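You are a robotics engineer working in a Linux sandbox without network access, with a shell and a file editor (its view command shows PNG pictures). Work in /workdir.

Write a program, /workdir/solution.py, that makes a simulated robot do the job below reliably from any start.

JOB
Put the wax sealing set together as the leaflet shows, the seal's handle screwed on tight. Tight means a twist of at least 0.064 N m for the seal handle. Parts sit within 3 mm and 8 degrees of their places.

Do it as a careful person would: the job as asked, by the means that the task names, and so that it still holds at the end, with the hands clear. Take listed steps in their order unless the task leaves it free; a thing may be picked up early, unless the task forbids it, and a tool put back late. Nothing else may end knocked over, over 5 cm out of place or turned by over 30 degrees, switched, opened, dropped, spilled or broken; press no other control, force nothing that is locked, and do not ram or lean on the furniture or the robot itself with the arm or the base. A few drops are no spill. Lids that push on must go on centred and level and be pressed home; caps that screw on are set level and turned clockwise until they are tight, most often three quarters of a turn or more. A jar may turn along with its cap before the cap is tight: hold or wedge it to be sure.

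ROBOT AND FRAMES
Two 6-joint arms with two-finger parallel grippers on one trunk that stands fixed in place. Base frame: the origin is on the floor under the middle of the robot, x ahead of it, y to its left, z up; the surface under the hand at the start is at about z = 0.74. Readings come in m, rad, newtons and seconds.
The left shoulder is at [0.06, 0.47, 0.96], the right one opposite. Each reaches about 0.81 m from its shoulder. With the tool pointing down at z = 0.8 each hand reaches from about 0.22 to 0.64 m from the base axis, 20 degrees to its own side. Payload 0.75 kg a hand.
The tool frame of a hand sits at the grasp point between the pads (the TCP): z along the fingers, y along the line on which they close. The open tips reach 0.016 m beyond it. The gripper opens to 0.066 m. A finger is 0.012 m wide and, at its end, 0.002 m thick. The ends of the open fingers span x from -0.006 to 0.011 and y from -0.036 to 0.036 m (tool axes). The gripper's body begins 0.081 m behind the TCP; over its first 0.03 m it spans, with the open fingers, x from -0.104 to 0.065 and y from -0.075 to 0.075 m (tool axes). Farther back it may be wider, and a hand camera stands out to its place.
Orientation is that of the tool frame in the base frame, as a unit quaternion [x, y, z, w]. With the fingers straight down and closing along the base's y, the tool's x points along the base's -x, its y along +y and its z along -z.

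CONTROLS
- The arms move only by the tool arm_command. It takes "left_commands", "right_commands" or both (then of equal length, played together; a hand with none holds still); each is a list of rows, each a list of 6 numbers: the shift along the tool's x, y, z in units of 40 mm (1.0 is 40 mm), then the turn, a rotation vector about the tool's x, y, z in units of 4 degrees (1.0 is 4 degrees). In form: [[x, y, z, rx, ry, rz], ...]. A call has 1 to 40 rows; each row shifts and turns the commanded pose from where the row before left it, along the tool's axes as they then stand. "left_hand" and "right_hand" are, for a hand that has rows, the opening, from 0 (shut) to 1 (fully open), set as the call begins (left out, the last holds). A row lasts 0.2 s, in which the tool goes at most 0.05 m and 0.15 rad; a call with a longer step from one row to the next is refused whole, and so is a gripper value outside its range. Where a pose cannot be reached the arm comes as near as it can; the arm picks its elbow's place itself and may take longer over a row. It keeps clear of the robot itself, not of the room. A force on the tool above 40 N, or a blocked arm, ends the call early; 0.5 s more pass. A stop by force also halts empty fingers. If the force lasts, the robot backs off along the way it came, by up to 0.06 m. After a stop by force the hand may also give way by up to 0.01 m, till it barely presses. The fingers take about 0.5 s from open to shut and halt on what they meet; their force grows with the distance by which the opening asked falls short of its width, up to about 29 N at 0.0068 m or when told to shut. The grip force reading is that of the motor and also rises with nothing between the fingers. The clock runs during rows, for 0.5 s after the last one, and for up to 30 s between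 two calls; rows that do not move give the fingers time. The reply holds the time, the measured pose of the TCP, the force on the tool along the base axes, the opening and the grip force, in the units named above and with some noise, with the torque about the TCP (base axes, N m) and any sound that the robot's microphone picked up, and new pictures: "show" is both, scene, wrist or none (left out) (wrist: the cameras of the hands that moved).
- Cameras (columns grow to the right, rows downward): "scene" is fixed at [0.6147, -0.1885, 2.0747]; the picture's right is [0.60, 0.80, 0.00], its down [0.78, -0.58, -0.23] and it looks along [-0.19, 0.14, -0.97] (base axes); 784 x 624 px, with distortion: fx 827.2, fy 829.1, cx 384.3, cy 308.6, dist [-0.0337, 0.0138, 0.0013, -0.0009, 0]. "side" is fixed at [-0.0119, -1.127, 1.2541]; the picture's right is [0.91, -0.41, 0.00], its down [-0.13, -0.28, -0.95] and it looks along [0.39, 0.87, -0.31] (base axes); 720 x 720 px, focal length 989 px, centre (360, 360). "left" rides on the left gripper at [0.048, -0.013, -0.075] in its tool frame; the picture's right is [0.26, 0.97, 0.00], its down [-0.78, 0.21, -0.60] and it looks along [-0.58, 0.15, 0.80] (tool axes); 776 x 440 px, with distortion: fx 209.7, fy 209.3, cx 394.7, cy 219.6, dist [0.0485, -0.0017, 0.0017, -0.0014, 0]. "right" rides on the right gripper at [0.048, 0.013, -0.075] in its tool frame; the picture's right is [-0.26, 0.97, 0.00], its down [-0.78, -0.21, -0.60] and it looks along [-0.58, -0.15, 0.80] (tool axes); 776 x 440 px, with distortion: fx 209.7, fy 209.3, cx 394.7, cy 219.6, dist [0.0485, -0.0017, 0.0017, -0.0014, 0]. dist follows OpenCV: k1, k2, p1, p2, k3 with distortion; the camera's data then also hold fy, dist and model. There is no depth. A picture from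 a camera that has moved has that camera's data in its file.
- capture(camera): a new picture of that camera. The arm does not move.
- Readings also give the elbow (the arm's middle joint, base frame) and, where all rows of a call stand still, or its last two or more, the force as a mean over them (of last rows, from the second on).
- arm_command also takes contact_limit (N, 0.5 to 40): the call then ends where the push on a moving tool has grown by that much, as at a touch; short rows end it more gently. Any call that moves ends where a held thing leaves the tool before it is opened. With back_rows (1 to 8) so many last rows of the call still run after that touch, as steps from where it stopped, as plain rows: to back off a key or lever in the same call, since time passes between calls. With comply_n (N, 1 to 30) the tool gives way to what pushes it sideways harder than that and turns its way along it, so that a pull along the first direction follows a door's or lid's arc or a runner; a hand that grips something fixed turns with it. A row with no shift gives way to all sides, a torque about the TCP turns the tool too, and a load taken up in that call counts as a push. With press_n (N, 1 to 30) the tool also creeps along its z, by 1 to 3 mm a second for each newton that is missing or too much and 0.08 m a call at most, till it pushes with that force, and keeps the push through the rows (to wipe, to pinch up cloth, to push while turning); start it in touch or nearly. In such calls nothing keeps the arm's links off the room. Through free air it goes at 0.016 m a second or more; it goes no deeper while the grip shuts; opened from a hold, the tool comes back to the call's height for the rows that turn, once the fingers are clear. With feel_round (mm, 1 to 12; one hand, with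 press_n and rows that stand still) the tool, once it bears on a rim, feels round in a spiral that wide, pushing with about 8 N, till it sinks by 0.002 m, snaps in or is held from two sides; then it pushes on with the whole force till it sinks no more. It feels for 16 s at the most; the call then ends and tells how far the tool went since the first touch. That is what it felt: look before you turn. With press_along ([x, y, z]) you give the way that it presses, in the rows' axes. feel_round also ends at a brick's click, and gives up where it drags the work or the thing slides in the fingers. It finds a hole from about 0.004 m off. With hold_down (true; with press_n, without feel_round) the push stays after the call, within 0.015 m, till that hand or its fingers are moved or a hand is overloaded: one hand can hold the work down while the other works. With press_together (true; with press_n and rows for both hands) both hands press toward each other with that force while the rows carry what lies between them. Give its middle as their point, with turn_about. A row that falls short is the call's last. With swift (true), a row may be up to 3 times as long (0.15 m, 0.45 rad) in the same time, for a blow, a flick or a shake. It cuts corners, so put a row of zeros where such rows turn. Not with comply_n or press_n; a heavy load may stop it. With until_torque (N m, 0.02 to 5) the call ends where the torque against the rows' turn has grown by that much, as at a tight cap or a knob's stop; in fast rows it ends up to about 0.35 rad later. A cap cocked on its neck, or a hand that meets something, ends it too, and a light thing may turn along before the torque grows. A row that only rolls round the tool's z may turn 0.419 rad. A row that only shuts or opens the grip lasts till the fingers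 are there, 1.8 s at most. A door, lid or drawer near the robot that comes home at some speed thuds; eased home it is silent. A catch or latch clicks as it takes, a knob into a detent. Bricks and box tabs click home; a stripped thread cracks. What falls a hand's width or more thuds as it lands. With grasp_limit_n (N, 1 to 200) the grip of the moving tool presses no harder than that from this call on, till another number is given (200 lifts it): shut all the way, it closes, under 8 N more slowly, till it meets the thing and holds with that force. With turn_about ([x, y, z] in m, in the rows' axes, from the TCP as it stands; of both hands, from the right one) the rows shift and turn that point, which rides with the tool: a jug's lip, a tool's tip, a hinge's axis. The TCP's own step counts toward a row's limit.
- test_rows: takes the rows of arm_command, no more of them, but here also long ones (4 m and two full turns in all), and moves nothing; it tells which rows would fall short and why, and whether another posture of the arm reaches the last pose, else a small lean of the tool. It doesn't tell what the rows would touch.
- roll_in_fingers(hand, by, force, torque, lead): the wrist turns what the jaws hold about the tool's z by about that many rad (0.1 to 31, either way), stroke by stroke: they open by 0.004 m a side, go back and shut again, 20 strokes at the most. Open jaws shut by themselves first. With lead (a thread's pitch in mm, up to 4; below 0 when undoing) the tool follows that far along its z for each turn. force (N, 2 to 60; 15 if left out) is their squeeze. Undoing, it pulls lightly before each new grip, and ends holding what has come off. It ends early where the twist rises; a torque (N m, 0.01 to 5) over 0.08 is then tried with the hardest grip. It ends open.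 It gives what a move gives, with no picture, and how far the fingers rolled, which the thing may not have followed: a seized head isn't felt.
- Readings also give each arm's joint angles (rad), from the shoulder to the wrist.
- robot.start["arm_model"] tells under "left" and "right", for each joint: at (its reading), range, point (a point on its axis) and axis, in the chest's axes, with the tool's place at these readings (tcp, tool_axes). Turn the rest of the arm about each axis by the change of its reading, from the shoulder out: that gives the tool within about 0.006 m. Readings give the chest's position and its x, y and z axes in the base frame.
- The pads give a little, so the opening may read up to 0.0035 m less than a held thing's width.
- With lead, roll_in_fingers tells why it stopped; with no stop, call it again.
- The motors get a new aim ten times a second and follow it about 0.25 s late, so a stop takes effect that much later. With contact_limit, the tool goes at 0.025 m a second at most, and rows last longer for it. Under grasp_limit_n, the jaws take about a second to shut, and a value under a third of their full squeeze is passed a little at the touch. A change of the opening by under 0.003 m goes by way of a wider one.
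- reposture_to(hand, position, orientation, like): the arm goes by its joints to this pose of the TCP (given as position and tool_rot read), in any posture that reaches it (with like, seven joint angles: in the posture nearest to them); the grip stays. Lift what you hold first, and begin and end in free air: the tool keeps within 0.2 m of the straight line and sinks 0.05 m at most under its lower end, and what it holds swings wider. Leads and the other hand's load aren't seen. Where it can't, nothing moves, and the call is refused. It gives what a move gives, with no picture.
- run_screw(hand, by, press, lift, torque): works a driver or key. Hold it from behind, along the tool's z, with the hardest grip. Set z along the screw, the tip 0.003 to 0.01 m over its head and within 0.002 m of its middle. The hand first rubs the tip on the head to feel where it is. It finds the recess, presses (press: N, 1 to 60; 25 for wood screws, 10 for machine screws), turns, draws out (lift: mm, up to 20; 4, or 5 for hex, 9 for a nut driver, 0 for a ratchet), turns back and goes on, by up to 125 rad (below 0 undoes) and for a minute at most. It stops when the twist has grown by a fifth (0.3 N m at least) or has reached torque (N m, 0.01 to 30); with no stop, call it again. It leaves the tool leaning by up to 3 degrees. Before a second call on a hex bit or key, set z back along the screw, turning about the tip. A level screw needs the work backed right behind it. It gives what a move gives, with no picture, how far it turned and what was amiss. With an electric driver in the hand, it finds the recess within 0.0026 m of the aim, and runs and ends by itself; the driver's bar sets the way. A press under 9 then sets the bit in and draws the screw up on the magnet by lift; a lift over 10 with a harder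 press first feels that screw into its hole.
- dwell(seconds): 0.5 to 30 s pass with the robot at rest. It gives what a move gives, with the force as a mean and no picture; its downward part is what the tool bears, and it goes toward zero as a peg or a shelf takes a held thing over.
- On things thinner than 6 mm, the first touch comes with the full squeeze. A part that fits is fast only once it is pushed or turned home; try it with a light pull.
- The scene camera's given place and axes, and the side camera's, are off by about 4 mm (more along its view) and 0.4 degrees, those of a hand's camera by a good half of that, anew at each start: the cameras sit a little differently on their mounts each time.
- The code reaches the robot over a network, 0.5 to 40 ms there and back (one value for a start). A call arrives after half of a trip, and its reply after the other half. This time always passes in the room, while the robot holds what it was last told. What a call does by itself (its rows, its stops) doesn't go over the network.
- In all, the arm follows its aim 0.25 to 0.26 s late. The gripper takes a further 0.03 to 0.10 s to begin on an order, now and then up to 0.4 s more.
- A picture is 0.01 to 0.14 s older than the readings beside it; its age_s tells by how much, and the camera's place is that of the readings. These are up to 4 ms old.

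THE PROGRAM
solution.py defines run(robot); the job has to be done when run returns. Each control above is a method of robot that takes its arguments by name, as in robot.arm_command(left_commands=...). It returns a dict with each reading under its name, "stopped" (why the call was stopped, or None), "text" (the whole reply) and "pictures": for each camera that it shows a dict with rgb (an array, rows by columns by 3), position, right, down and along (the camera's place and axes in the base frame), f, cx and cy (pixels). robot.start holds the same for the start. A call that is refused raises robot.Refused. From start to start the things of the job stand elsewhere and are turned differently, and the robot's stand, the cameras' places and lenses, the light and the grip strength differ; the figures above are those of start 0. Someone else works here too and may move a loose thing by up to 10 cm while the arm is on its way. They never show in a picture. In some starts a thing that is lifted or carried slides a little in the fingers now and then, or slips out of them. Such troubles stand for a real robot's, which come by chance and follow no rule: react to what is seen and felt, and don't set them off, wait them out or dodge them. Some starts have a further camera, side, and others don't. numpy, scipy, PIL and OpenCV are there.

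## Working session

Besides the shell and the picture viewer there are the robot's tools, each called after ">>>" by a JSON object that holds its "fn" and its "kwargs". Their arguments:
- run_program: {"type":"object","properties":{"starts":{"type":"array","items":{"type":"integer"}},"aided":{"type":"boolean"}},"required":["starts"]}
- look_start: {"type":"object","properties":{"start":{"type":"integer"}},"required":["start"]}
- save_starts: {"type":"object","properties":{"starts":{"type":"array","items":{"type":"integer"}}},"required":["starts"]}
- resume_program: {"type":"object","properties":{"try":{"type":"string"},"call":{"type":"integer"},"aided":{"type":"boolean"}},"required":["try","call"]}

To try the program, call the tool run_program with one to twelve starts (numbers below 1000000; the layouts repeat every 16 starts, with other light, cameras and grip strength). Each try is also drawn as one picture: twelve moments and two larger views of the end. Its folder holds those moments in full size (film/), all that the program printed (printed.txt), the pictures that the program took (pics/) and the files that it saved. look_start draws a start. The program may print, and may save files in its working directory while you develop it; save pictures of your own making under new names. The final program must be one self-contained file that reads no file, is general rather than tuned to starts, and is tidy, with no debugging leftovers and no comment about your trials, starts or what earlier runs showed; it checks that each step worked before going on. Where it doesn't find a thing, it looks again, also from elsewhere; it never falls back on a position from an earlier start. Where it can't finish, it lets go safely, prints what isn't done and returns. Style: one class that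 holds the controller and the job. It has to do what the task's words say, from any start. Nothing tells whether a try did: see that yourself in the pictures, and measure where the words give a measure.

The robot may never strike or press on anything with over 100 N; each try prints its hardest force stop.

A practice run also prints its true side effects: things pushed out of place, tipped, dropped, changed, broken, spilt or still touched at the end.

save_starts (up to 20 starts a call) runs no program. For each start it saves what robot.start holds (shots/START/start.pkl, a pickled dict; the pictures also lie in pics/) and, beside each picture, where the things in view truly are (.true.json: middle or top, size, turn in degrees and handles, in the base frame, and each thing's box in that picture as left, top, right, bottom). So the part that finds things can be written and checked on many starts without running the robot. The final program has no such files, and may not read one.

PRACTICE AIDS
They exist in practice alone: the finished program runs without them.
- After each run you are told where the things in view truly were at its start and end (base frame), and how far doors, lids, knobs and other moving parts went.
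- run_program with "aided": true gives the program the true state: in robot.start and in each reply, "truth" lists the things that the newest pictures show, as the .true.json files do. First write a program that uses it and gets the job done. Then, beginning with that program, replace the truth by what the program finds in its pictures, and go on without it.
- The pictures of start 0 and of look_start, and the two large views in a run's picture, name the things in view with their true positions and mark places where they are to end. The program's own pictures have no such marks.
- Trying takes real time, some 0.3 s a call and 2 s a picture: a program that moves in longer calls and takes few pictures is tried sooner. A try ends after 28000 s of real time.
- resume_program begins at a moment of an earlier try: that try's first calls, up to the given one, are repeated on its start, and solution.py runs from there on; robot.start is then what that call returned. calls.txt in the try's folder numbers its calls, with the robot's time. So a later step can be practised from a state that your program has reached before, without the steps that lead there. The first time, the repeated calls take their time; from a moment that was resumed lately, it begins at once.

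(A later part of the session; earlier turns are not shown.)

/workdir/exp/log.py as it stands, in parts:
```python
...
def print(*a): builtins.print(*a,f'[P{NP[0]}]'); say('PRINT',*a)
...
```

>>> {"fn": "run_program", "kwargs": {"starts": [206,110,108,84,89,146,207,209], "aided": true}}

```text
start 206: the program ran to its end; ended at 1039 s after 827 calls; force stops 0; side effects: none; picture: runs/042_start206/film.png
truly, at the start (base frame, m): sealing set board middle [0.568, -0.005, 0.747], turned -94.0 degrees; tealight middle [0.593, 0.194, 0.747], turned -37.0 degrees; stove pillar middle [0.449, 0.151, 0.773], turned -88.0 degrees; stove pillar middle [0.451, 0.105, 0.773], turned -88.0 degrees; stove pillar middle [0.452, 0.059, 0.773], turned -88.0 degrees; stove ring middle [0.552, -0.214, 0.745], turned 89.0 degrees; melting spoon middle [0.448, -0.135, 0.748], turned -73.0 degrees; square seal head middle [0.371, -0.073, 0.75], turned -51.0 degrees; seal handle middle [0.4, 0.248, 0.773], turned 70.0 degrees; letter-m type block middle [0.476, 0.33, 0.752], turned -87.0 degrees; pillar rack middle [0.451, 0.082, 0.746], turned -88.0 degrees; letter-t type block middle [0.461, 0.41, 0.752], turned -85.0 degrees; letter-u type block middle [0.561, 0.335, 0.752], turned -94.0 degrees; letter-w type block middle [0.426, 0.483, 0.752], turned -86.0 degrees; locking wedge middle [0.411, 0.55, 0.75], turned -10.0 degrees; letter-v type block middle [0.481, 0.545, 0.752], turned -95.0 degrees
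truly, at the end (base frame, m): sealing set board middle [0.57, -0.007, 0.747], turned -98.0 degrees; tealight middle [0.574, 0.028, 0.759], turned -27.0 degrees; stove pillar middle [0.556, 0.004, 0.775], turned -54.0 degrees; stove pillar middle [0.563, 0.057, 0.775], turned -81.0 degrees; stove pillar middle [0.606, 0.024, 0.775], turned -36.0 degrees; stove ring middle [0.575, 0.029, 0.801], turned -97.0 degrees; melting spoon middle [0.549, 0.0, 0.805], turned -132.0 degrees; square seal head middle [0.563, -0.061, 0.761], turned -11.0 degrees; seal handle middle [0.563, -0.061, 0.797], turned 35.0 degrees; maple washi roll middle [0.356, -0.454, 0.755], turned -90.0 degrees; spotted washi roll middle [0.356, -0.527, 0.747], turned -90.0 degrees; letter-w type block middle [0.426, 0.483, 0.752], turned -86.0 degrees; locking wedge middle [0.411, 0.55, 0.75], turned -10.0 degrees; daisy washi roll middle [0.429, -0.454, 0.747], turned -90.0 degrees; striped washi roll middle [0.356, -0.6, 0.747], turned -90.0 degrees; maple washi roll middle [0.429, -0.527, 0.747], turned -90.0 degrees
Step failed: the ring does not reach its place as it is held [P46]
The set is together and the handle is tight. [P117]

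start 110: the program ran to its end; ended at 931 s after 739 calls; force stops 0; side effects: none; picture: runs/042_start110/film.png
truly, at the start (base frame, m): sealing set board middle [0.568, -0.005, 0.747], turned -94.0 degrees; tealight middle [0.593, 0.194, 0.747], turned -37.0 degrees; stove pillar middle [0.449, 0.151, 0.773], turned -88.0 degrees; stove pillar middle [0.451, 0.105, 0.773], turned -88.0 degrees; stove pillar middle [0.452, 0.059, 0.773], turned -88.0 degrees; stove ring middle [0.552, -0.214, 0.745], turned 89.0 degrees; melting spoon middle [0.448, -0.135, 0.748], turned -73.0 degrees; square seal head middle [0.371, -0.073, 0.75], turned -51.0 degrees; seal handle middle [0.4, 0.248, 0.773], turned 70.0 degrees; pillar rack middle [0.451, 0.082, 0.746], turned -88.0 degrees; letter-m type block middle [0.476, 0.33, 0.752], turned -87.0 degrees; letter-t type block middle [0.461, 0.41, 0.752], turned -85.0 degrees; letter-u type block middle [0.561, 0.335, 0.752], turned -94.0 degrees; letter-w type block middle [0.426, 0.483, 0.752], turned -86.0 degrees; maple washi roll middle [0.356, -0.454, 0.755], turned -90.0 degrees; daisy washi roll middle [0.429, -0.454, 0.747], turned -90.0 degrees
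truly, at the end (base frame, m): sealing set board middle [0.57, -0.006, 0.747], turned -95.0 degrees; tealight middle [0.573, 0.029, 0.759], turned -43.0 degrees; stove pillar middle [0.604, 0.027, 0.775], turned 11.0 degrees; stove pillar middle [0.559, 0.058, 0.775], turned -79.0 degrees; stove pillar middle [0.556, 0.005, 0.775], turned -95.0 degrees; stove ring middle [0.573, 0.03, 0.801], turned 26.0 degrees; melting spoon middle [0.548, -0.001, 0.805], turned -129.0 degrees; square seal head middle [0.566, -0.06, 0.761], turned -8.0 degrees; seal handle middle [0.566, -0.06, 0.797], turned 40.0 degrees; maple washi roll middle [0.356, -0.454, 0.755], turned -90.0 degrees; spotted washi roll middle [0.356, -0.527, 0.747], turned -90.0 degrees; letter-w type block middle [0.426, 0.483, 0.752], turned -86.0 degrees; locking wedge middle [0.411, 0.55, 0.75], turned -10.0 degrees; daisy washi roll middle [0.429, -0.454, 0.747], turned -90.0 degrees; striped washi roll middle [0.356, -0.6, 0.747], turned -90.0 degrees; maple washi roll middle [0.429, -0.527, 0.747], turned -90.0 degrees
The set is together and the handle is tight. [P106]

start 108: the program ran to its end; ended at 1263 s after 980 calls; force stops 0; side effects: none; picture: runs/042_start108/film.png
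truly, at the start (base frame, m): sealing set board middle [0.551, 0.059, 0.747], turned -107.0 degrees; tealight middle [0.527, 0.224, 0.747], turned -20.0 degrees; stove pillar middle [0.418, 0.155, 0.773], turned -90.0 degrees; stove pillar middle [0.418, 0.109, 0.773], turned -90.0 degrees; stove pillar middle [0.418, 0.063, 0.773], turned -90.0 degrees; stove ring middle [0.558, -0.23, 0.745], turned 9.0 degrees; melting spoon middle [0.436, -0.14, 0.748], turned -71.0 degrees; square seal head middle [0.419, 0.231, 0.75], turned -89.0 degrees; seal handle middle [0.461, 0.234, 0.773], turned -4.0 degrees; letter-m type block middle [0.476, 0.33, 0.752], turned -87.0 degrees; letter-t type block middle [0.461, 0.41, 0.752], turned -85.0 degrees; letter-u type block middle [0.561, 0.335, 0.752], turned -94.0 degrees; letter-w type block middle [0.426, 0.483, 0.752], turned -86.0 degrees; pillar rack middle [0.418, 0.086, 0.746], turned -90.0 degrees; locking wedge middle [0.411, 0.55, 0.75], turned -10.0 degrees; letter-v type block middle [0.481, 0.545, 0.752], turned -95.0 degrees
truly, at the end (base frame, m): sealing set board middle [0.554, 0.059, 0.747], turned -107.0 degrees; tealight middle [0.565, 0.093, 0.759], turned -22.0 degrees; stove pillar middle [0.541, 0.072, 0.775], turned -73.0 degrees; stove pillar middle [0.557, 0.123, 0.775], turned -76.0 degrees; stove pillar middle [0.594, 0.084, 0.775], turned -62.0 degrees; stove ring middle [0.564, 0.093, 0.801], turned 13.0 degrees; melting spoon middle [0.533, 0.069, 0.805], turned -142.0 degrees; square seal head middle [0.538, 0.007, 0.761], turned -110.0 degrees; seal handle middle [0.538, 0.007, 0.797], turned 23.0 degrees; maple washi roll middle [0.356, -0.454, 0.755], turned -90.0 degrees;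 spotted washi roll middle [0.356, -0.527, 0.747], turned -90.0 degrees; daisy washi roll middle [0.429, -0.454, 0.747], turned -90.0 degrees; striped washi roll middle [0.356, -0.6, 0.747], turned -90.0 degrees; letter-w type block middle [0.426, 0.483, 0.752], turned -86.0 degrees; maple washi roll middle [0.429, -0.527, 0.747], turned -90.0 degrees; locking wedge middle [0.411, 0.55, 0.75], turned -10.0 degrees
The set is together and the handle is tight. [P154]

start 84: the program ran to its end; ended at 982 s after 709 calls; force stops 0; side effects: none; picture: runs/042_start84/film.png
truly, at the start (base frame, m): sealing set board middle [0.535, -0.053, 0.747], turned -90.0 degrees; tealight middle [0.525, 0.273, 0.747], turned -83.0 degrees; stove pillar middle [0.426, 0.162, 0.773], turned -96.0 degrees; stove pillar middle [0.42, 0.116, 0.773], turned -96.0 degrees; stove pillar middle [0.415, 0.07, 0.773], turned -96.0 degrees; stove ring middle [0.466, -0.229, 0.745], turned -19.0 degrees; melting spoon middle [0.352, -0.168, 0.748], turned -90.0 degrees; square seal head middle [0.554, -0.259, 0.75], turned 141.0 degrees; seal handle middle [0.345, 0.072, 0.773], turned 11.0 degrees; pillar rack middle [0.418, 0.093, 0.746], turned -96.0 degrees; letter-m type block middle [0.426, 0.33, 0.752], turned -87.0 degrees; letter-t type block middle [0.411, 0.41, 0.752], turned -85.0 degrees; letter-u type block middle [0.511, 0.335, 0.752], turned -94.0 degrees; sealing set leaflet middle [0.696, -0.053, 0.873], turned -90.0 degrees; maple washi roll middle [0.306, -0.454, 0.755], turned -90.0 degrees; daisy washi roll middle [0.379, -0.454, 0.747], turned -90.0 degrees
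truly, at the end (base frame, m): sealing set board middle [0.536, -0.05, 0.747], turned -90.0 degrees; tealight middle [0.536, -0.014, 0.759], turned -56.0 degrees; stove pillar middle [0.521, 0.013, 0.775], turned 120.0 degrees; stove pillar middle [0.567, -0.013, 0.775], turned -121.0 degrees; stove pillar middle [0.521, -0.04, 0.775], turned -105.0 degrees; stove ring middle [0.536, -0.014, 0.801], turned 30.0 degrees; melting spoon middle [0.512, -0.046, 0.805], turned -125.0 degrees; square seal head middle [0.536, -0.104, 0.761], turned 177.0 degrees; seal handle middle [0.536, -0.104, 0.797], turned -20.0 degrees; maple washi roll middle [0.306, -0.454, 0.755], turned -90.0 degrees; letter-w type block middle [0.376, 0.483, 0.752], turned -86.0 degrees; spotted washi roll middle [0.306, -0.527, 0.747], turned -90.0 degrees; locking wedge middle [0.361, 0.55, 0.75], turned -10.0 degrees; daisy washi roll middle [0.379, -0.454, 0.747], turned -90.0 degrees; maple washi roll middle [0.379, -0.527, 0.747], turned -90.0 degrees; letter-t type block middle [0.411, 0.41, 0.752], turned -85.0 degrees
Step failed: stopped in row 2 (left hand): the held thing left the tool; the commanded pose is now the measured one [P36]
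Step failed: stopped in row 12 (right hand): the held thing left the tool; the commanded pose is now the measured one [P69]
Step failed: not where it should be: head [P72]
The set is together and the handle is tight. [P107]

start 89: the program ran to its end; ended at 907 s after 709 calls; force stops 0; side effects: none; picture: runs/042_start89/film.png
truly, at the start (base frame, m): sealing set board middle [0.542, 0.114, 0.747], turned 96.0 degrees; tealight middle [0.557, 0.313, 0.747], turned -15.0 degrees; stove pillar middle [0.431, 0.219, 0.773], turned -94.0 degrees; stove pillar middle [0.428, 0.173, 0.773], turned -94.0 degrees; stove pillar middle [0.425, 0.127, 0.773], turned -94.0 degrees; stove ring middle [0.579, -0.068, 0.745], turned -12.0 degrees; melting spoon middle [0.398, -0.093, 0.748], turned -94.0 degrees; square seal head middle [0.496, -0.085, 0.75], turned 76.0 degrees; seal handle middle [0.46, -0.017, 0.773], turned 81.0 degrees; letter-m type block middle [0.476, 0.38, 0.752], turned -87.0 degrees; pillar rack middle [0.426, 0.15, 0.746], turned -94.0 degrees; letter-t type block middle [0.461, 0.46, 0.752], turned -85.0 degrees; letter-u type block middle [0.561, 0.385, 0.752], turned -94.0 degrees; letter-w type block middle [0.426, 0.533, 0.752], turned -86.0 degrees; locking wedge middle [0.411, 0.6, 0.75], turned -10.0 degrees; letter-v type block middle [0.481, 0.595, 0.752], turned -95.0 degrees
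truly, at the end (base frame, m): sealing set board middle [0.541, 0.113, 0.747], turned 97.0 degrees; tealight middle [0.546, 0.077, 0.759], turned -70.0 degrees; stove pillar middle [0.515, 0.073, 0.775], turned -101.0 degrees; stove pillar middle [0.558, 0.105, 0.775], turned -98.0 degrees; stove pillar middle [0.564, 0.052, 0.775], turned -70.0 degrees; stove ring middle [0.545, 0.077, 0.801], turned -23.0 degrees; melting spoon middle [0.563, 0.112, 0.805], turned 61.0 degrees; square seal head middle [0.535, 0.167, 0.761], turned 94.0 degrees; seal handle middle [0.535, 0.167, 0.797], turned 90.0 degrees; maple washi roll middle [0.356, -0.404, 0.755], turned -90.0 degrees; spotted washi roll middle [0.356, -0.477, 0.747], turned -90.0 degrees; striped washi roll middle [0.356, -0.55, 0.747], turned -90.0 degrees; letter-w type block middle [0.426, 0.533, 0.752], turned -86.0 degrees; maple washi roll middle [0.429, -0.477, 0.747], turned -90.0 degrees; daisy washi roll middle [0.429, -0.404, 0.747], turned -90.0 degrees; letter-t type block middle [0.461, 0.46, 0.752], turned -85.0 degrees
The set is together and the handle is tight. [P108]

start 146: the program ran to its end; ended at 921 s after 703 calls; force stops 0; side effects: none; picture: runs/042_start146/film.png
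truly, at the start (base frame, m): sealing set board middle [0.509, -0.031, 0.747], turned -87.0 degrees; tealight middle [0.523, 0.11, 0.747], turned 34.0 degrees; stove pillar middle [0.341, 0.156, 0.773], turned -90.0 degrees; stove pillar middle [0.342, 0.11, 0.773], turned -90.0 degrees; stove pillar middle [0.342, 0.064, 0.773], turned -90.0 degrees; stove ring middle [0.524, -0.198, 0.745], turned -144.0 degrees; melting spoon middle [0.382, -0.176, 0.748], turned -110.0 degrees; square seal head middle [0.384, -0.067, 0.75], turned -164.0 degrees; seal handle middle [0.483, 0.187, 0.773], turned 101.0 degrees; letter-m type block middle [0.426, 0.33, 0.752], turned -87.0 degrees; letter-u type block middle [0.511, 0.335, 0.752], turned -94.0 degrees; pillar rack middle [0.342, 0.087, 0.746], turned -90.0 degrees; letter-t type block middle [0.411, 0.41, 0.752], turned -85.0 degrees; letter-w type block middle [0.376, 0.483, 0.752], turned -86.0 degrees; type holder middle [0.516, 0.505, 0.753], turned -90.0 degrees; sealing set leaflet middle [0.695, -0.025, 0.873], turned -90.0 degrees
truly, at the end (base frame, m): sealing set board middle [0.511, -0.03, 0.747], turned -87.0 degrees; tealight middle [0.509, 0.006, 0.759], turned -8.0 degrees; stove pillar middle [0.541, 0.007, 0.775], turned -27.0 degrees; stove pillar middle [0.496, -0.021, 0.775], turned -102.0 degrees; stove pillar middle [0.493, 0.032, 0.775], turned -73.0 degrees; stove ring middle [0.51, 0.006, 0.801], turned -88.0 degrees; melting spoon middle [0.488, -0.028, 0.805], turned -122.0 degrees; square seal head middle [0.514, -0.084, 0.761], turned -90.0 degrees; seal handle middle [0.514, -0.084, 0.797], turned 80.0 degrees; maple washi roll middle [0.306, -0.454, 0.755], turned -90.0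 degrees; spotted washi roll middle [0.306, -0.527, 0.747], turned -90.0 degrees; letter-w type block middle [0.376, 0.483, 0.752], turned -86.0 degrees; locking wedge middle [0.361, 0.55, 0.75], turned -10.0 degrees; daisy washi roll middle [0.379, -0.454, 0.747], turned -90.0 degrees; letter-t type block middle [0.411, 0.41, 0.752], turned -85.0 degrees; maple washi roll middle [0.379, -0.527, 0.747], turned -90.0 degrees
The set is together and the handle is tight. [P101]

start 207: the program ran to its end; ended at 948 s after 696 calls; force stops 0; side effects: none; picture: runs/042_start207/film.png
truly, at the start (base frame, m): sealing set board middle [0.506, -0.06, 0.747], turned -84.0 degrees; tealight middle [0.505, 0.115, 0.747], turned -136.0 degrees; stove pillar middle [0.367, 0.095, 0.773], turned -78.0 degrees; stove pillar middle [0.376, 0.05, 0.773], turned -78.0 degrees; stove pillar middle [0.386, 0.005, 0.773], turned -78.0 degrees; stove ring middle [0.517, -0.236, 0.745], turned -168.0 degrees; melting spoon middle [0.356, -0.201, 0.748], turned -97.0 degrees; square seal head middle [0.571, 0.228, 0.75], turned -52.0 degrees; seal handle middle [0.418, -0.235, 0.773], turned 20.0 degrees; pillar rack middle [0.381, 0.027, 0.746], turned -78.0 degrees; starry washi roll middle [0.452, -0.454, 0.747], turned -90.0 degrees; daisy washi roll middle [0.379, -0.454, 0.747], turned -90.0 degrees; maple washi roll middle [0.306, -0.454, 0.755], turned -90.0 degrees; sealing set leaflet middle [0.696, -0.031, 0.873], turned -90.0 degrees; starry washi roll middle [0.452, -0.527, 0.747], turned -90.0 degrees; maple washi roll middle [0.379, -0.527, 0.747], turned -90.0 degrees
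truly, at the end (base frame, m): sealing set board middle [0.504, -0.06, 0.747], turned -85.0 degrees; tealight middle [0.501, -0.025, 0.759], turned -149.0 degrees; stove pillar middle [0.483, 0.001, 0.775], turned -70.0 degrees; stove pillar middle [0.488, -0.053, 0.775], turned -84.0 degrees; stove pillar middle [0.532, -0.022, 0.775], turned -85.0 degrees; stove ring middle [0.501, -0.024, 0.801], turned 155.0 degrees; melting spoon middle [0.483, -0.058, 0.805], turned -120.0 degrees; square seal head middle [0.509, -0.114, 0.761], turned -88.0 degrees; seal handle middle [0.509, -0.114, 0.797], turned 14.0 degrees; maple washi roll middle [0.306, -0.454, 0.755], turned -90.0 degrees; letter-w type block middle [0.376, 0.483, 0.752], turned -86.0 degrees; spotted washi roll middle [0.306, -0.527, 0.747], turned -90.0 degrees; locking wedge middle [0.361, 0.55, 0.75], turned -10.0 degrees; daisy washi roll middle [0.379, -0.454, 0.747], turned -90.0 degrees; letter-t type block middle [0.411, 0.41, 0.752], turned -85.0 degrees; maple washi roll middle [0.379, -0.527, 0.747], turned -90.0 degrees
Step failed: not where it should be: head [P60]
The set is together and the handle is tight. [P102]

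start 209: the program ran to its end; ended at 977 s after 783 calls; force stops 0; side effects: none; picture: runs/042_start209/film.png
truly, at the start (base frame, m): sealing set board middle [0.516, -0.025, 0.747], turned -90.0 degrees; tealight middle [0.474, 0.135, 0.747], turned -58.0 degrees; stove pillar middle [0.384, 0.191, 0.773], turned -81.0 degrees; stove pillar middle [0.391, 0.146, 0.773], turned -81.0 degrees; stove pillar middle [0.398, 0.1, 0.773], turned -81.0 degrees; stove ring middle [0.525, -0.198, 0.745], turned -72.0 degrees; melting spoon middle [0.358, -0.158, 0.748], turned -80.0 degrees; square seal head middle [0.429, -0.224, 0.75], turned 173.0 degrees; seal handle middle [0.33, -0.021, 0.773], turned 37.0 degrees; pillar rack middle [0.394, 0.123, 0.746], turned -81.0 degrees; letter-m type block middle [0.426, 0.33, 0.752], turned -87.0 degrees; letter-u type block middle [0.511, 0.335, 0.752], turned -94.0 degrees; letter-t type block middle [0.411, 0.41, 0.752], turned -85.0 degrees; letter-w type block middle [0.376, 0.483, 0.752], turned -86.0 degrees; sealing set leaflet middle [0.695, -0.025, 0.873], turned -90.0 degrees; type holder middle [0.516, 0.505, 0.753], turned -90.0 degrees
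truly, at the end (base frame, m): sealing set board middle [0.517, -0.026, 0.747], turned -95.0 degrees; tealight middle [0.519, 0.009, 0.759], turned -67.0 degrees; stove pillar middle [0.506, 0.038, 0.775], turned -79.0 degrees; stove pillar middle [0.551, 0.007, 0.775], turned -48.0 degrees; stove pillar middle [0.503, -0.016, 0.775], turned -94.0 degrees; stove ring middle [0.52, 0.01, 0.801], turned -94.0 degrees; melting spoon middle [0.494, -0.02, 0.805], turned -129.0 degrees; square seal head middle [0.513, -0.08, 0.761], turned 173.0 degrees; seal handle middle [0.513, -0.08, 0.797], turned -4.0 degrees; maple washi roll middle [0.306, -0.454, 0.755], turned -90.0 degrees; spotted washi roll middle [0.306, -0.527, 0.747], turned -90.0 degrees; letter-w type block middle [0.376, 0.483, 0.752], turned -86.0 degrees; locking wedge middle [0.361, 0.55, 0.75], turned -10.0 degrees; daisy washi roll middle [0.379, -0.454, 0.747], turned -90.0 degrees; letter-t type block middle [0.411, 0.41, 0.752], turned -85.0 degrees; maple washi roll middle [0.379, -0.527, 0.747], turned -90.0 degrees
The set is together and the handle is tight. [P108]
```

```bash
cd /workdir; python brief.py 042; python - <<'E'
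from t60 import R
for n,lean,g,S in R:
    if n.startswith('042'):
        print(n,lean,'g%.0f'%g,S[-2][0][-8:],S[-1][0], '| short after false F:',[S[i+1][0] for i in range(len(S)-2) if S[i][1]])
E
```

```text
042_108  S tea@96l20. pil1@152l25. pil2@209l15. pil3@252l20. rin@301r5_T. rin@360r5_T. rin@400r5_T. rin@436l35* rin@462r5_T. rin@519l35. spo@586r35. spo@656l20. hea@720l20_T. hea@769r25. han@837l25. ?rin I screw@910l40x19:---------------FF I END 1263
042_110  S tea@63l30* tea@86l30. pil1@121l35. pil2@170l20. pil3@218r30. rin@282r40. spo@342r25. hea@392r20. han@441l10_T. han@500r20. screw@558r35x21:--------------FF I END 931
042_146  S tea@65l20. pil1@122l25. pil3@168r25. pil2@233l15. rin@295r25. spo@355r10. hea@407r20. han@461l0_T. han@520r25. screw@590r25x29:-------F--FF I END 921
042_206  S tea@65l30. pil1@127l35. pil2@188l20. pil3@231l30. rin@277r40 ! its place as it is held! S rin@334_T. rin@357r40. spo@412r25. hea@460r20. han@526l10_T. han@584r20. screw@656r35x21:---------------FF I END 1039
042_207  S tea@68l25. pil1@125r25. pil3@190r15. pil2@238l20. rin@304r15. spo@368r5. hea@417l25 !where it should be: head! S hea@458l25_T. hea@509r20* hea@531r20. han@582r5. screw@626r0x37:--------FF I END 947
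042_209  S tea@66l20. pil1@121l25. pil3@174r25. pil2@239l15. rin@300r25* rin@322r25. spo@372r10. spo@432r15. hea@473r20.. han@550r10. screw@609r20x28:-F----F---F-FF I END 976
042_84  S tea@66l30. pil1@124r35. pil3@188r20. pil2@235l20 ! is now the measured one! S pil2@287l40. rin@346r20. spo@402r10. hea@459r15 ! is now the measured one! S hea@505r15 !where it should be: head! S hea@544r10. han@592r15. screw@640r15x29:----------FF I END 981
042_89  S tea@63l15. pil2@125l20. pil3@171l15. pil1@213l10. rin@259r45. spo@327r0_T. spo@374l11. hea@437r10_T. hea@499l10. han@558l15. screw@609l0x37:--------FF I END 906
042_start108 l40 g22 [-10, 29, 61, 60, 39, 75, 87, 241] [143, 91, 66, 56, 82, 231] | short after false F: []
042_start110 r35 g22 [36, 20, 54, 20, 87, 98, 102, 133] [42, 78, 67, 52, 74, 126, 130, 124] | short after false F: []
042_start146 r25 g24 [-6, -3, 47, 34, 84, 112, 157, 189] [224] | short after false F: [[-33, -36, -35, -24, -31, -34, 21, -2]]
042_start206 r35 g22 [7, 11, 45, 152, 185] [132, 144, 97] | short after false F: []
042_start207 r0 g20 [180] [98, 184] | short after false F: []
042_start209 r20 g33 [-1, -18, 28, 26, 38, 84, 153, 344] [153, 147, 93] | short after false F: [[-17, 17, -21, -52, -19, 58, 86, 56], [-26, 8, 15, -21, 24, 42, 31, 8], [-5, 13, 4, -5, -18, 46, 38, 37]]
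042_start84 r15 g24 [54, 66, 155, 220] [90, 172] | short after false F: []
042_start89 l0 g20 [147, 166, 196] [138, 82, 237] | short after false F: []
```

```bash
cd /workdir; awk '/>fit ring/{p=1} />fit hea/{exit} p' runs/042_start108/log.txt | grep -E 'fit|plan|take|>put|held' | cut -c1-230 | awk '!/held/ || (n++%4==0)' | head -60
```

```text
>fit ring  #229 t301/208
 plan ring cost=7.578 hand=right grasp=[-25.2  16.5  17.6]/-135/125 width=0.025 end=1 turn=[0. 0. 0.]/0/0
 >plan_stopover ring [ 559.4 -238.1  739.8]/8/0  #229 t301/208
 <plan_stopover cost=2.958 hand=right grasp=[-6.  28.9 21. ]/-165/175 width=0.025 end=0 turn=[0. 0. 0.]/0/0 place=[510. -90. 740.]/45/0
 >take ring cost=2.958 hand=right grasp=[-6.  28.9 21. ]/-165/175 width=0.025 end=0 turn=[0. 0. 0.]/0/0 place=[510. -90. 740.]/45/0  #229 t301/209
    held ring [  3.  -29.   18.4] ax[-4.9  0.1] yaw-164.7 on board [277.3  90.5  12.3] ax[-1.1  1.3] yaw115.4 w 0.0244
 <take True
 >put ring None [510. -90. 740.]/45/0  #254 t340/228
    held ring [  3.2 -29.   18.3] ax[-5.   0.3] yaw-164.6 on board [148.2   1.5  -0.2] ax[ 0.  -0.3] yaw153.0 w 0.0244
>fit ring  #276 t360/246
 plan ring cost=3.263 hand=left grasp=[-22.7  19.7  19.6]/60/135 width=0.025 end=1 turn=[0. 0. 0.]/0/0
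 >plan_stopover ring [511.5 -88.4 740.1]/45/0  #276 t360/246
 <plan_stopover cost=2.704 hand=right grasp=[-19.7  22.1  21. ]/-135/175 width=0.025 end=1 turn=[0. 0. 0.]/0/0 place=[495. -75. 740.]/10/0
 >take ring cost=2.704 hand=right grasp=[-19.7  22.1  21. ]/-135/175 width=0.025 end=1 turn=[0. 0. 0.]/0/0 place=[495. -75. 740.]/10/0  #276 t360/248
 <take True
 >put ring None [495. -75. 740.]/10/0  #295 t380/262
    held ring [  3.2 -29.1  19.5] ax[-5.   0.2] yaw-135.8 on board [138.4 -17.8   2.9] ax[0.3 0.1] yaw118.9 w 0.0244
>fit ring  #317 t400/280
 plan ring cost=2.692 hand=left grasp=[-29.5   4.4  21. ]/90/145 width=0.025 end=1 turn=[0. 0. 0.]/0/0
 >plan_stopover ring [494.4 -74.8 740.2]/11/0  #317 t400/280
 <plan_stopover cost=1.978 hand=right grasp=[  9.3 -28.1  21. ]/-165/175 width=0.025 end=2 turn=[0. 0. 0.]/0/0 place=[495. -75. 740.]/5/0
 >take ring cost=1.978 hand=right grasp=[  9.3 -28.1  21. ]/-165/175 width=0.025 end=2 turn=[0. 0. 0.]/0/0 place=[495. -75. 740.]/5/0  #317 t400/282
 <take True
 >put ring None [495. -75. 740.]/5/0  #335 t417/296
    held ring [ 3.4 29.  20.8] ax[-4.6  0. ] yaw-165.0 on board [138.8 -18.5   7. ] ax[-0.2  0.2] yaw112.8 w 0.0241
>fit ring  #358 t436/313
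 plan ring cost=1.818 hand=left grasp=[-29.5   4.4  21. ]/90/145 width=0.025 end=1 turn=[0. 0. 0.]/0/0
 >take ring cost=1.818 hand=left grasp=[-29.5   4.4  21. ]/90/145 width=0.025 end=1 turn=[0. 0. 0.]/0/0  #358 t436/313
 <take False
>fit ring  #365 t462/325
 plan ring cost=7.783 hand=right grasp=[  1.6 -30.1  17.6]/-165/125 width=0.025 end=1 turn=[0. 0. 0.]/0/0
 >plan_stopover ring [ 511.6 -126.2  740.2]/7/0  #365 t462/325
 <plan_stopover cost=2.381 hand=right grasp=[  9.3 -28.1  21. ]/-165/175 width=0.025 end=0 turn=[0. 0. 0.]/0/0 place=[495. -75. 740.]/1/0
 >take ring cost=2.381 hand=right grasp=[  9.3 -28.1  21. ]/-165/175 width=0.025 end=0 turn=[0. 0. 0.]/0/0 place=[495. -75. 740.]/1/0  #365 t462/327
 <take True
 >put ring None [495. -75. 740.]/1/0  #386 t500/350
    held ring [ 3.3 29.  20.3] ax[-4.4 -0.1] yaw-164.3 on board [136.2 -18.8  19.4] ax[-0.2 -0. ] yaw108.7 w 0.0242
>fit ring  #408 t519/368
 plan ring cost=1.927 hand=left grasp=[-29.6  -3.4  21. ]/105/145 width=0.025 end=1 turn=[0. 0. 0.]/0/0
 >take ring cost=1.927 hand=left grasp=[-29.6  -3.4  21. ]/105/145 width=0.025 end=1 turn=[0. 0. 0.]/0/0  #408 t519/368
    held ring [ 8.1 28.6 18.9] ax[-32.1  -0.3] yaw102.1 on board [136.1 -19.1   5.9] ax[0.  0.4] yaw110.0 w 0.0249
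 <take True
 plan ring cost=0.6443 hand=left grasp=[-28.6  -3.3  20.3]/105/146 width=0.0249 end=1 turn=[0. 0. 0.]/0/0
 >put ring board [-36.   0.  56.]/120/0  #428 t556/392
    held ring [ 8.1 28.5 18.9] ax[-32.1  -0. ] yaw101.9 on board [-35.2   1.4  56.2] ax[-0.1 -0. ] yaw120.3 w 0.0249
>fit spoon  #462 t586/422
 plan spoon cost=1.952 hand=right grasp=[69.2 -0.  15. ]/-0/145 width=0.0114 end=0 turn=[0. 0. 0.]/0/0
 >take spoon cost=1.952 hand=right grasp=[69.2 -0.  15. ]/-0/145 width=0.0114 end=0 turn=[0. 0. 0.]/0/0  #462 t586/422
 <take True
 plan spoon cost=0.6743 hand=right grasp=[68.7  0.5 14.8]/-1/145 width=0.0102 end=0 turn=[0. 0. 0.]/0/0
 >put spoon board [-36.    0.   67.5]/-35/0  #483 t620/445
    held spoon [-47.4  -0.3  51.7] ax[-33.   1.] yaw-0.1 on board [-35.5  -0.6  81. ] ax[-0.5 -0.1] yaw-35.1 w 0.0102
>fit spoon  #518 t656/473
 plan spoon cost=0.6145 hand=left grasp=[59.2 -5.  13.6]/-0/160 width=0.0114 end=0 turn=[0. 0. 0.]/0/0
 >take spoon cost=0.6145 hand=left grasp=[59.2 -5.  13.6]/-0/160 width=0.0114 end=0 turn=[0. 0. 0.]/0/0  #518 t656/473
 <take True
 plan spoon cost=0.2867 hand=left grasp=[57.8 -4.9 15.5]/-1/160 width=0.0107 end=0 turn=[0. 0. 0.]/0/0
 >put spoon board [-36.    0.   67.5]/-35/0  #542 t695/494
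    held spoon [-59.3   0.8  13.4] ax[  3.9 -18.1] yaw0.0 on board [-35.5   0.9  86.5] ax[-0.2 -0.3] yaw-35.1 w 0.0107
```

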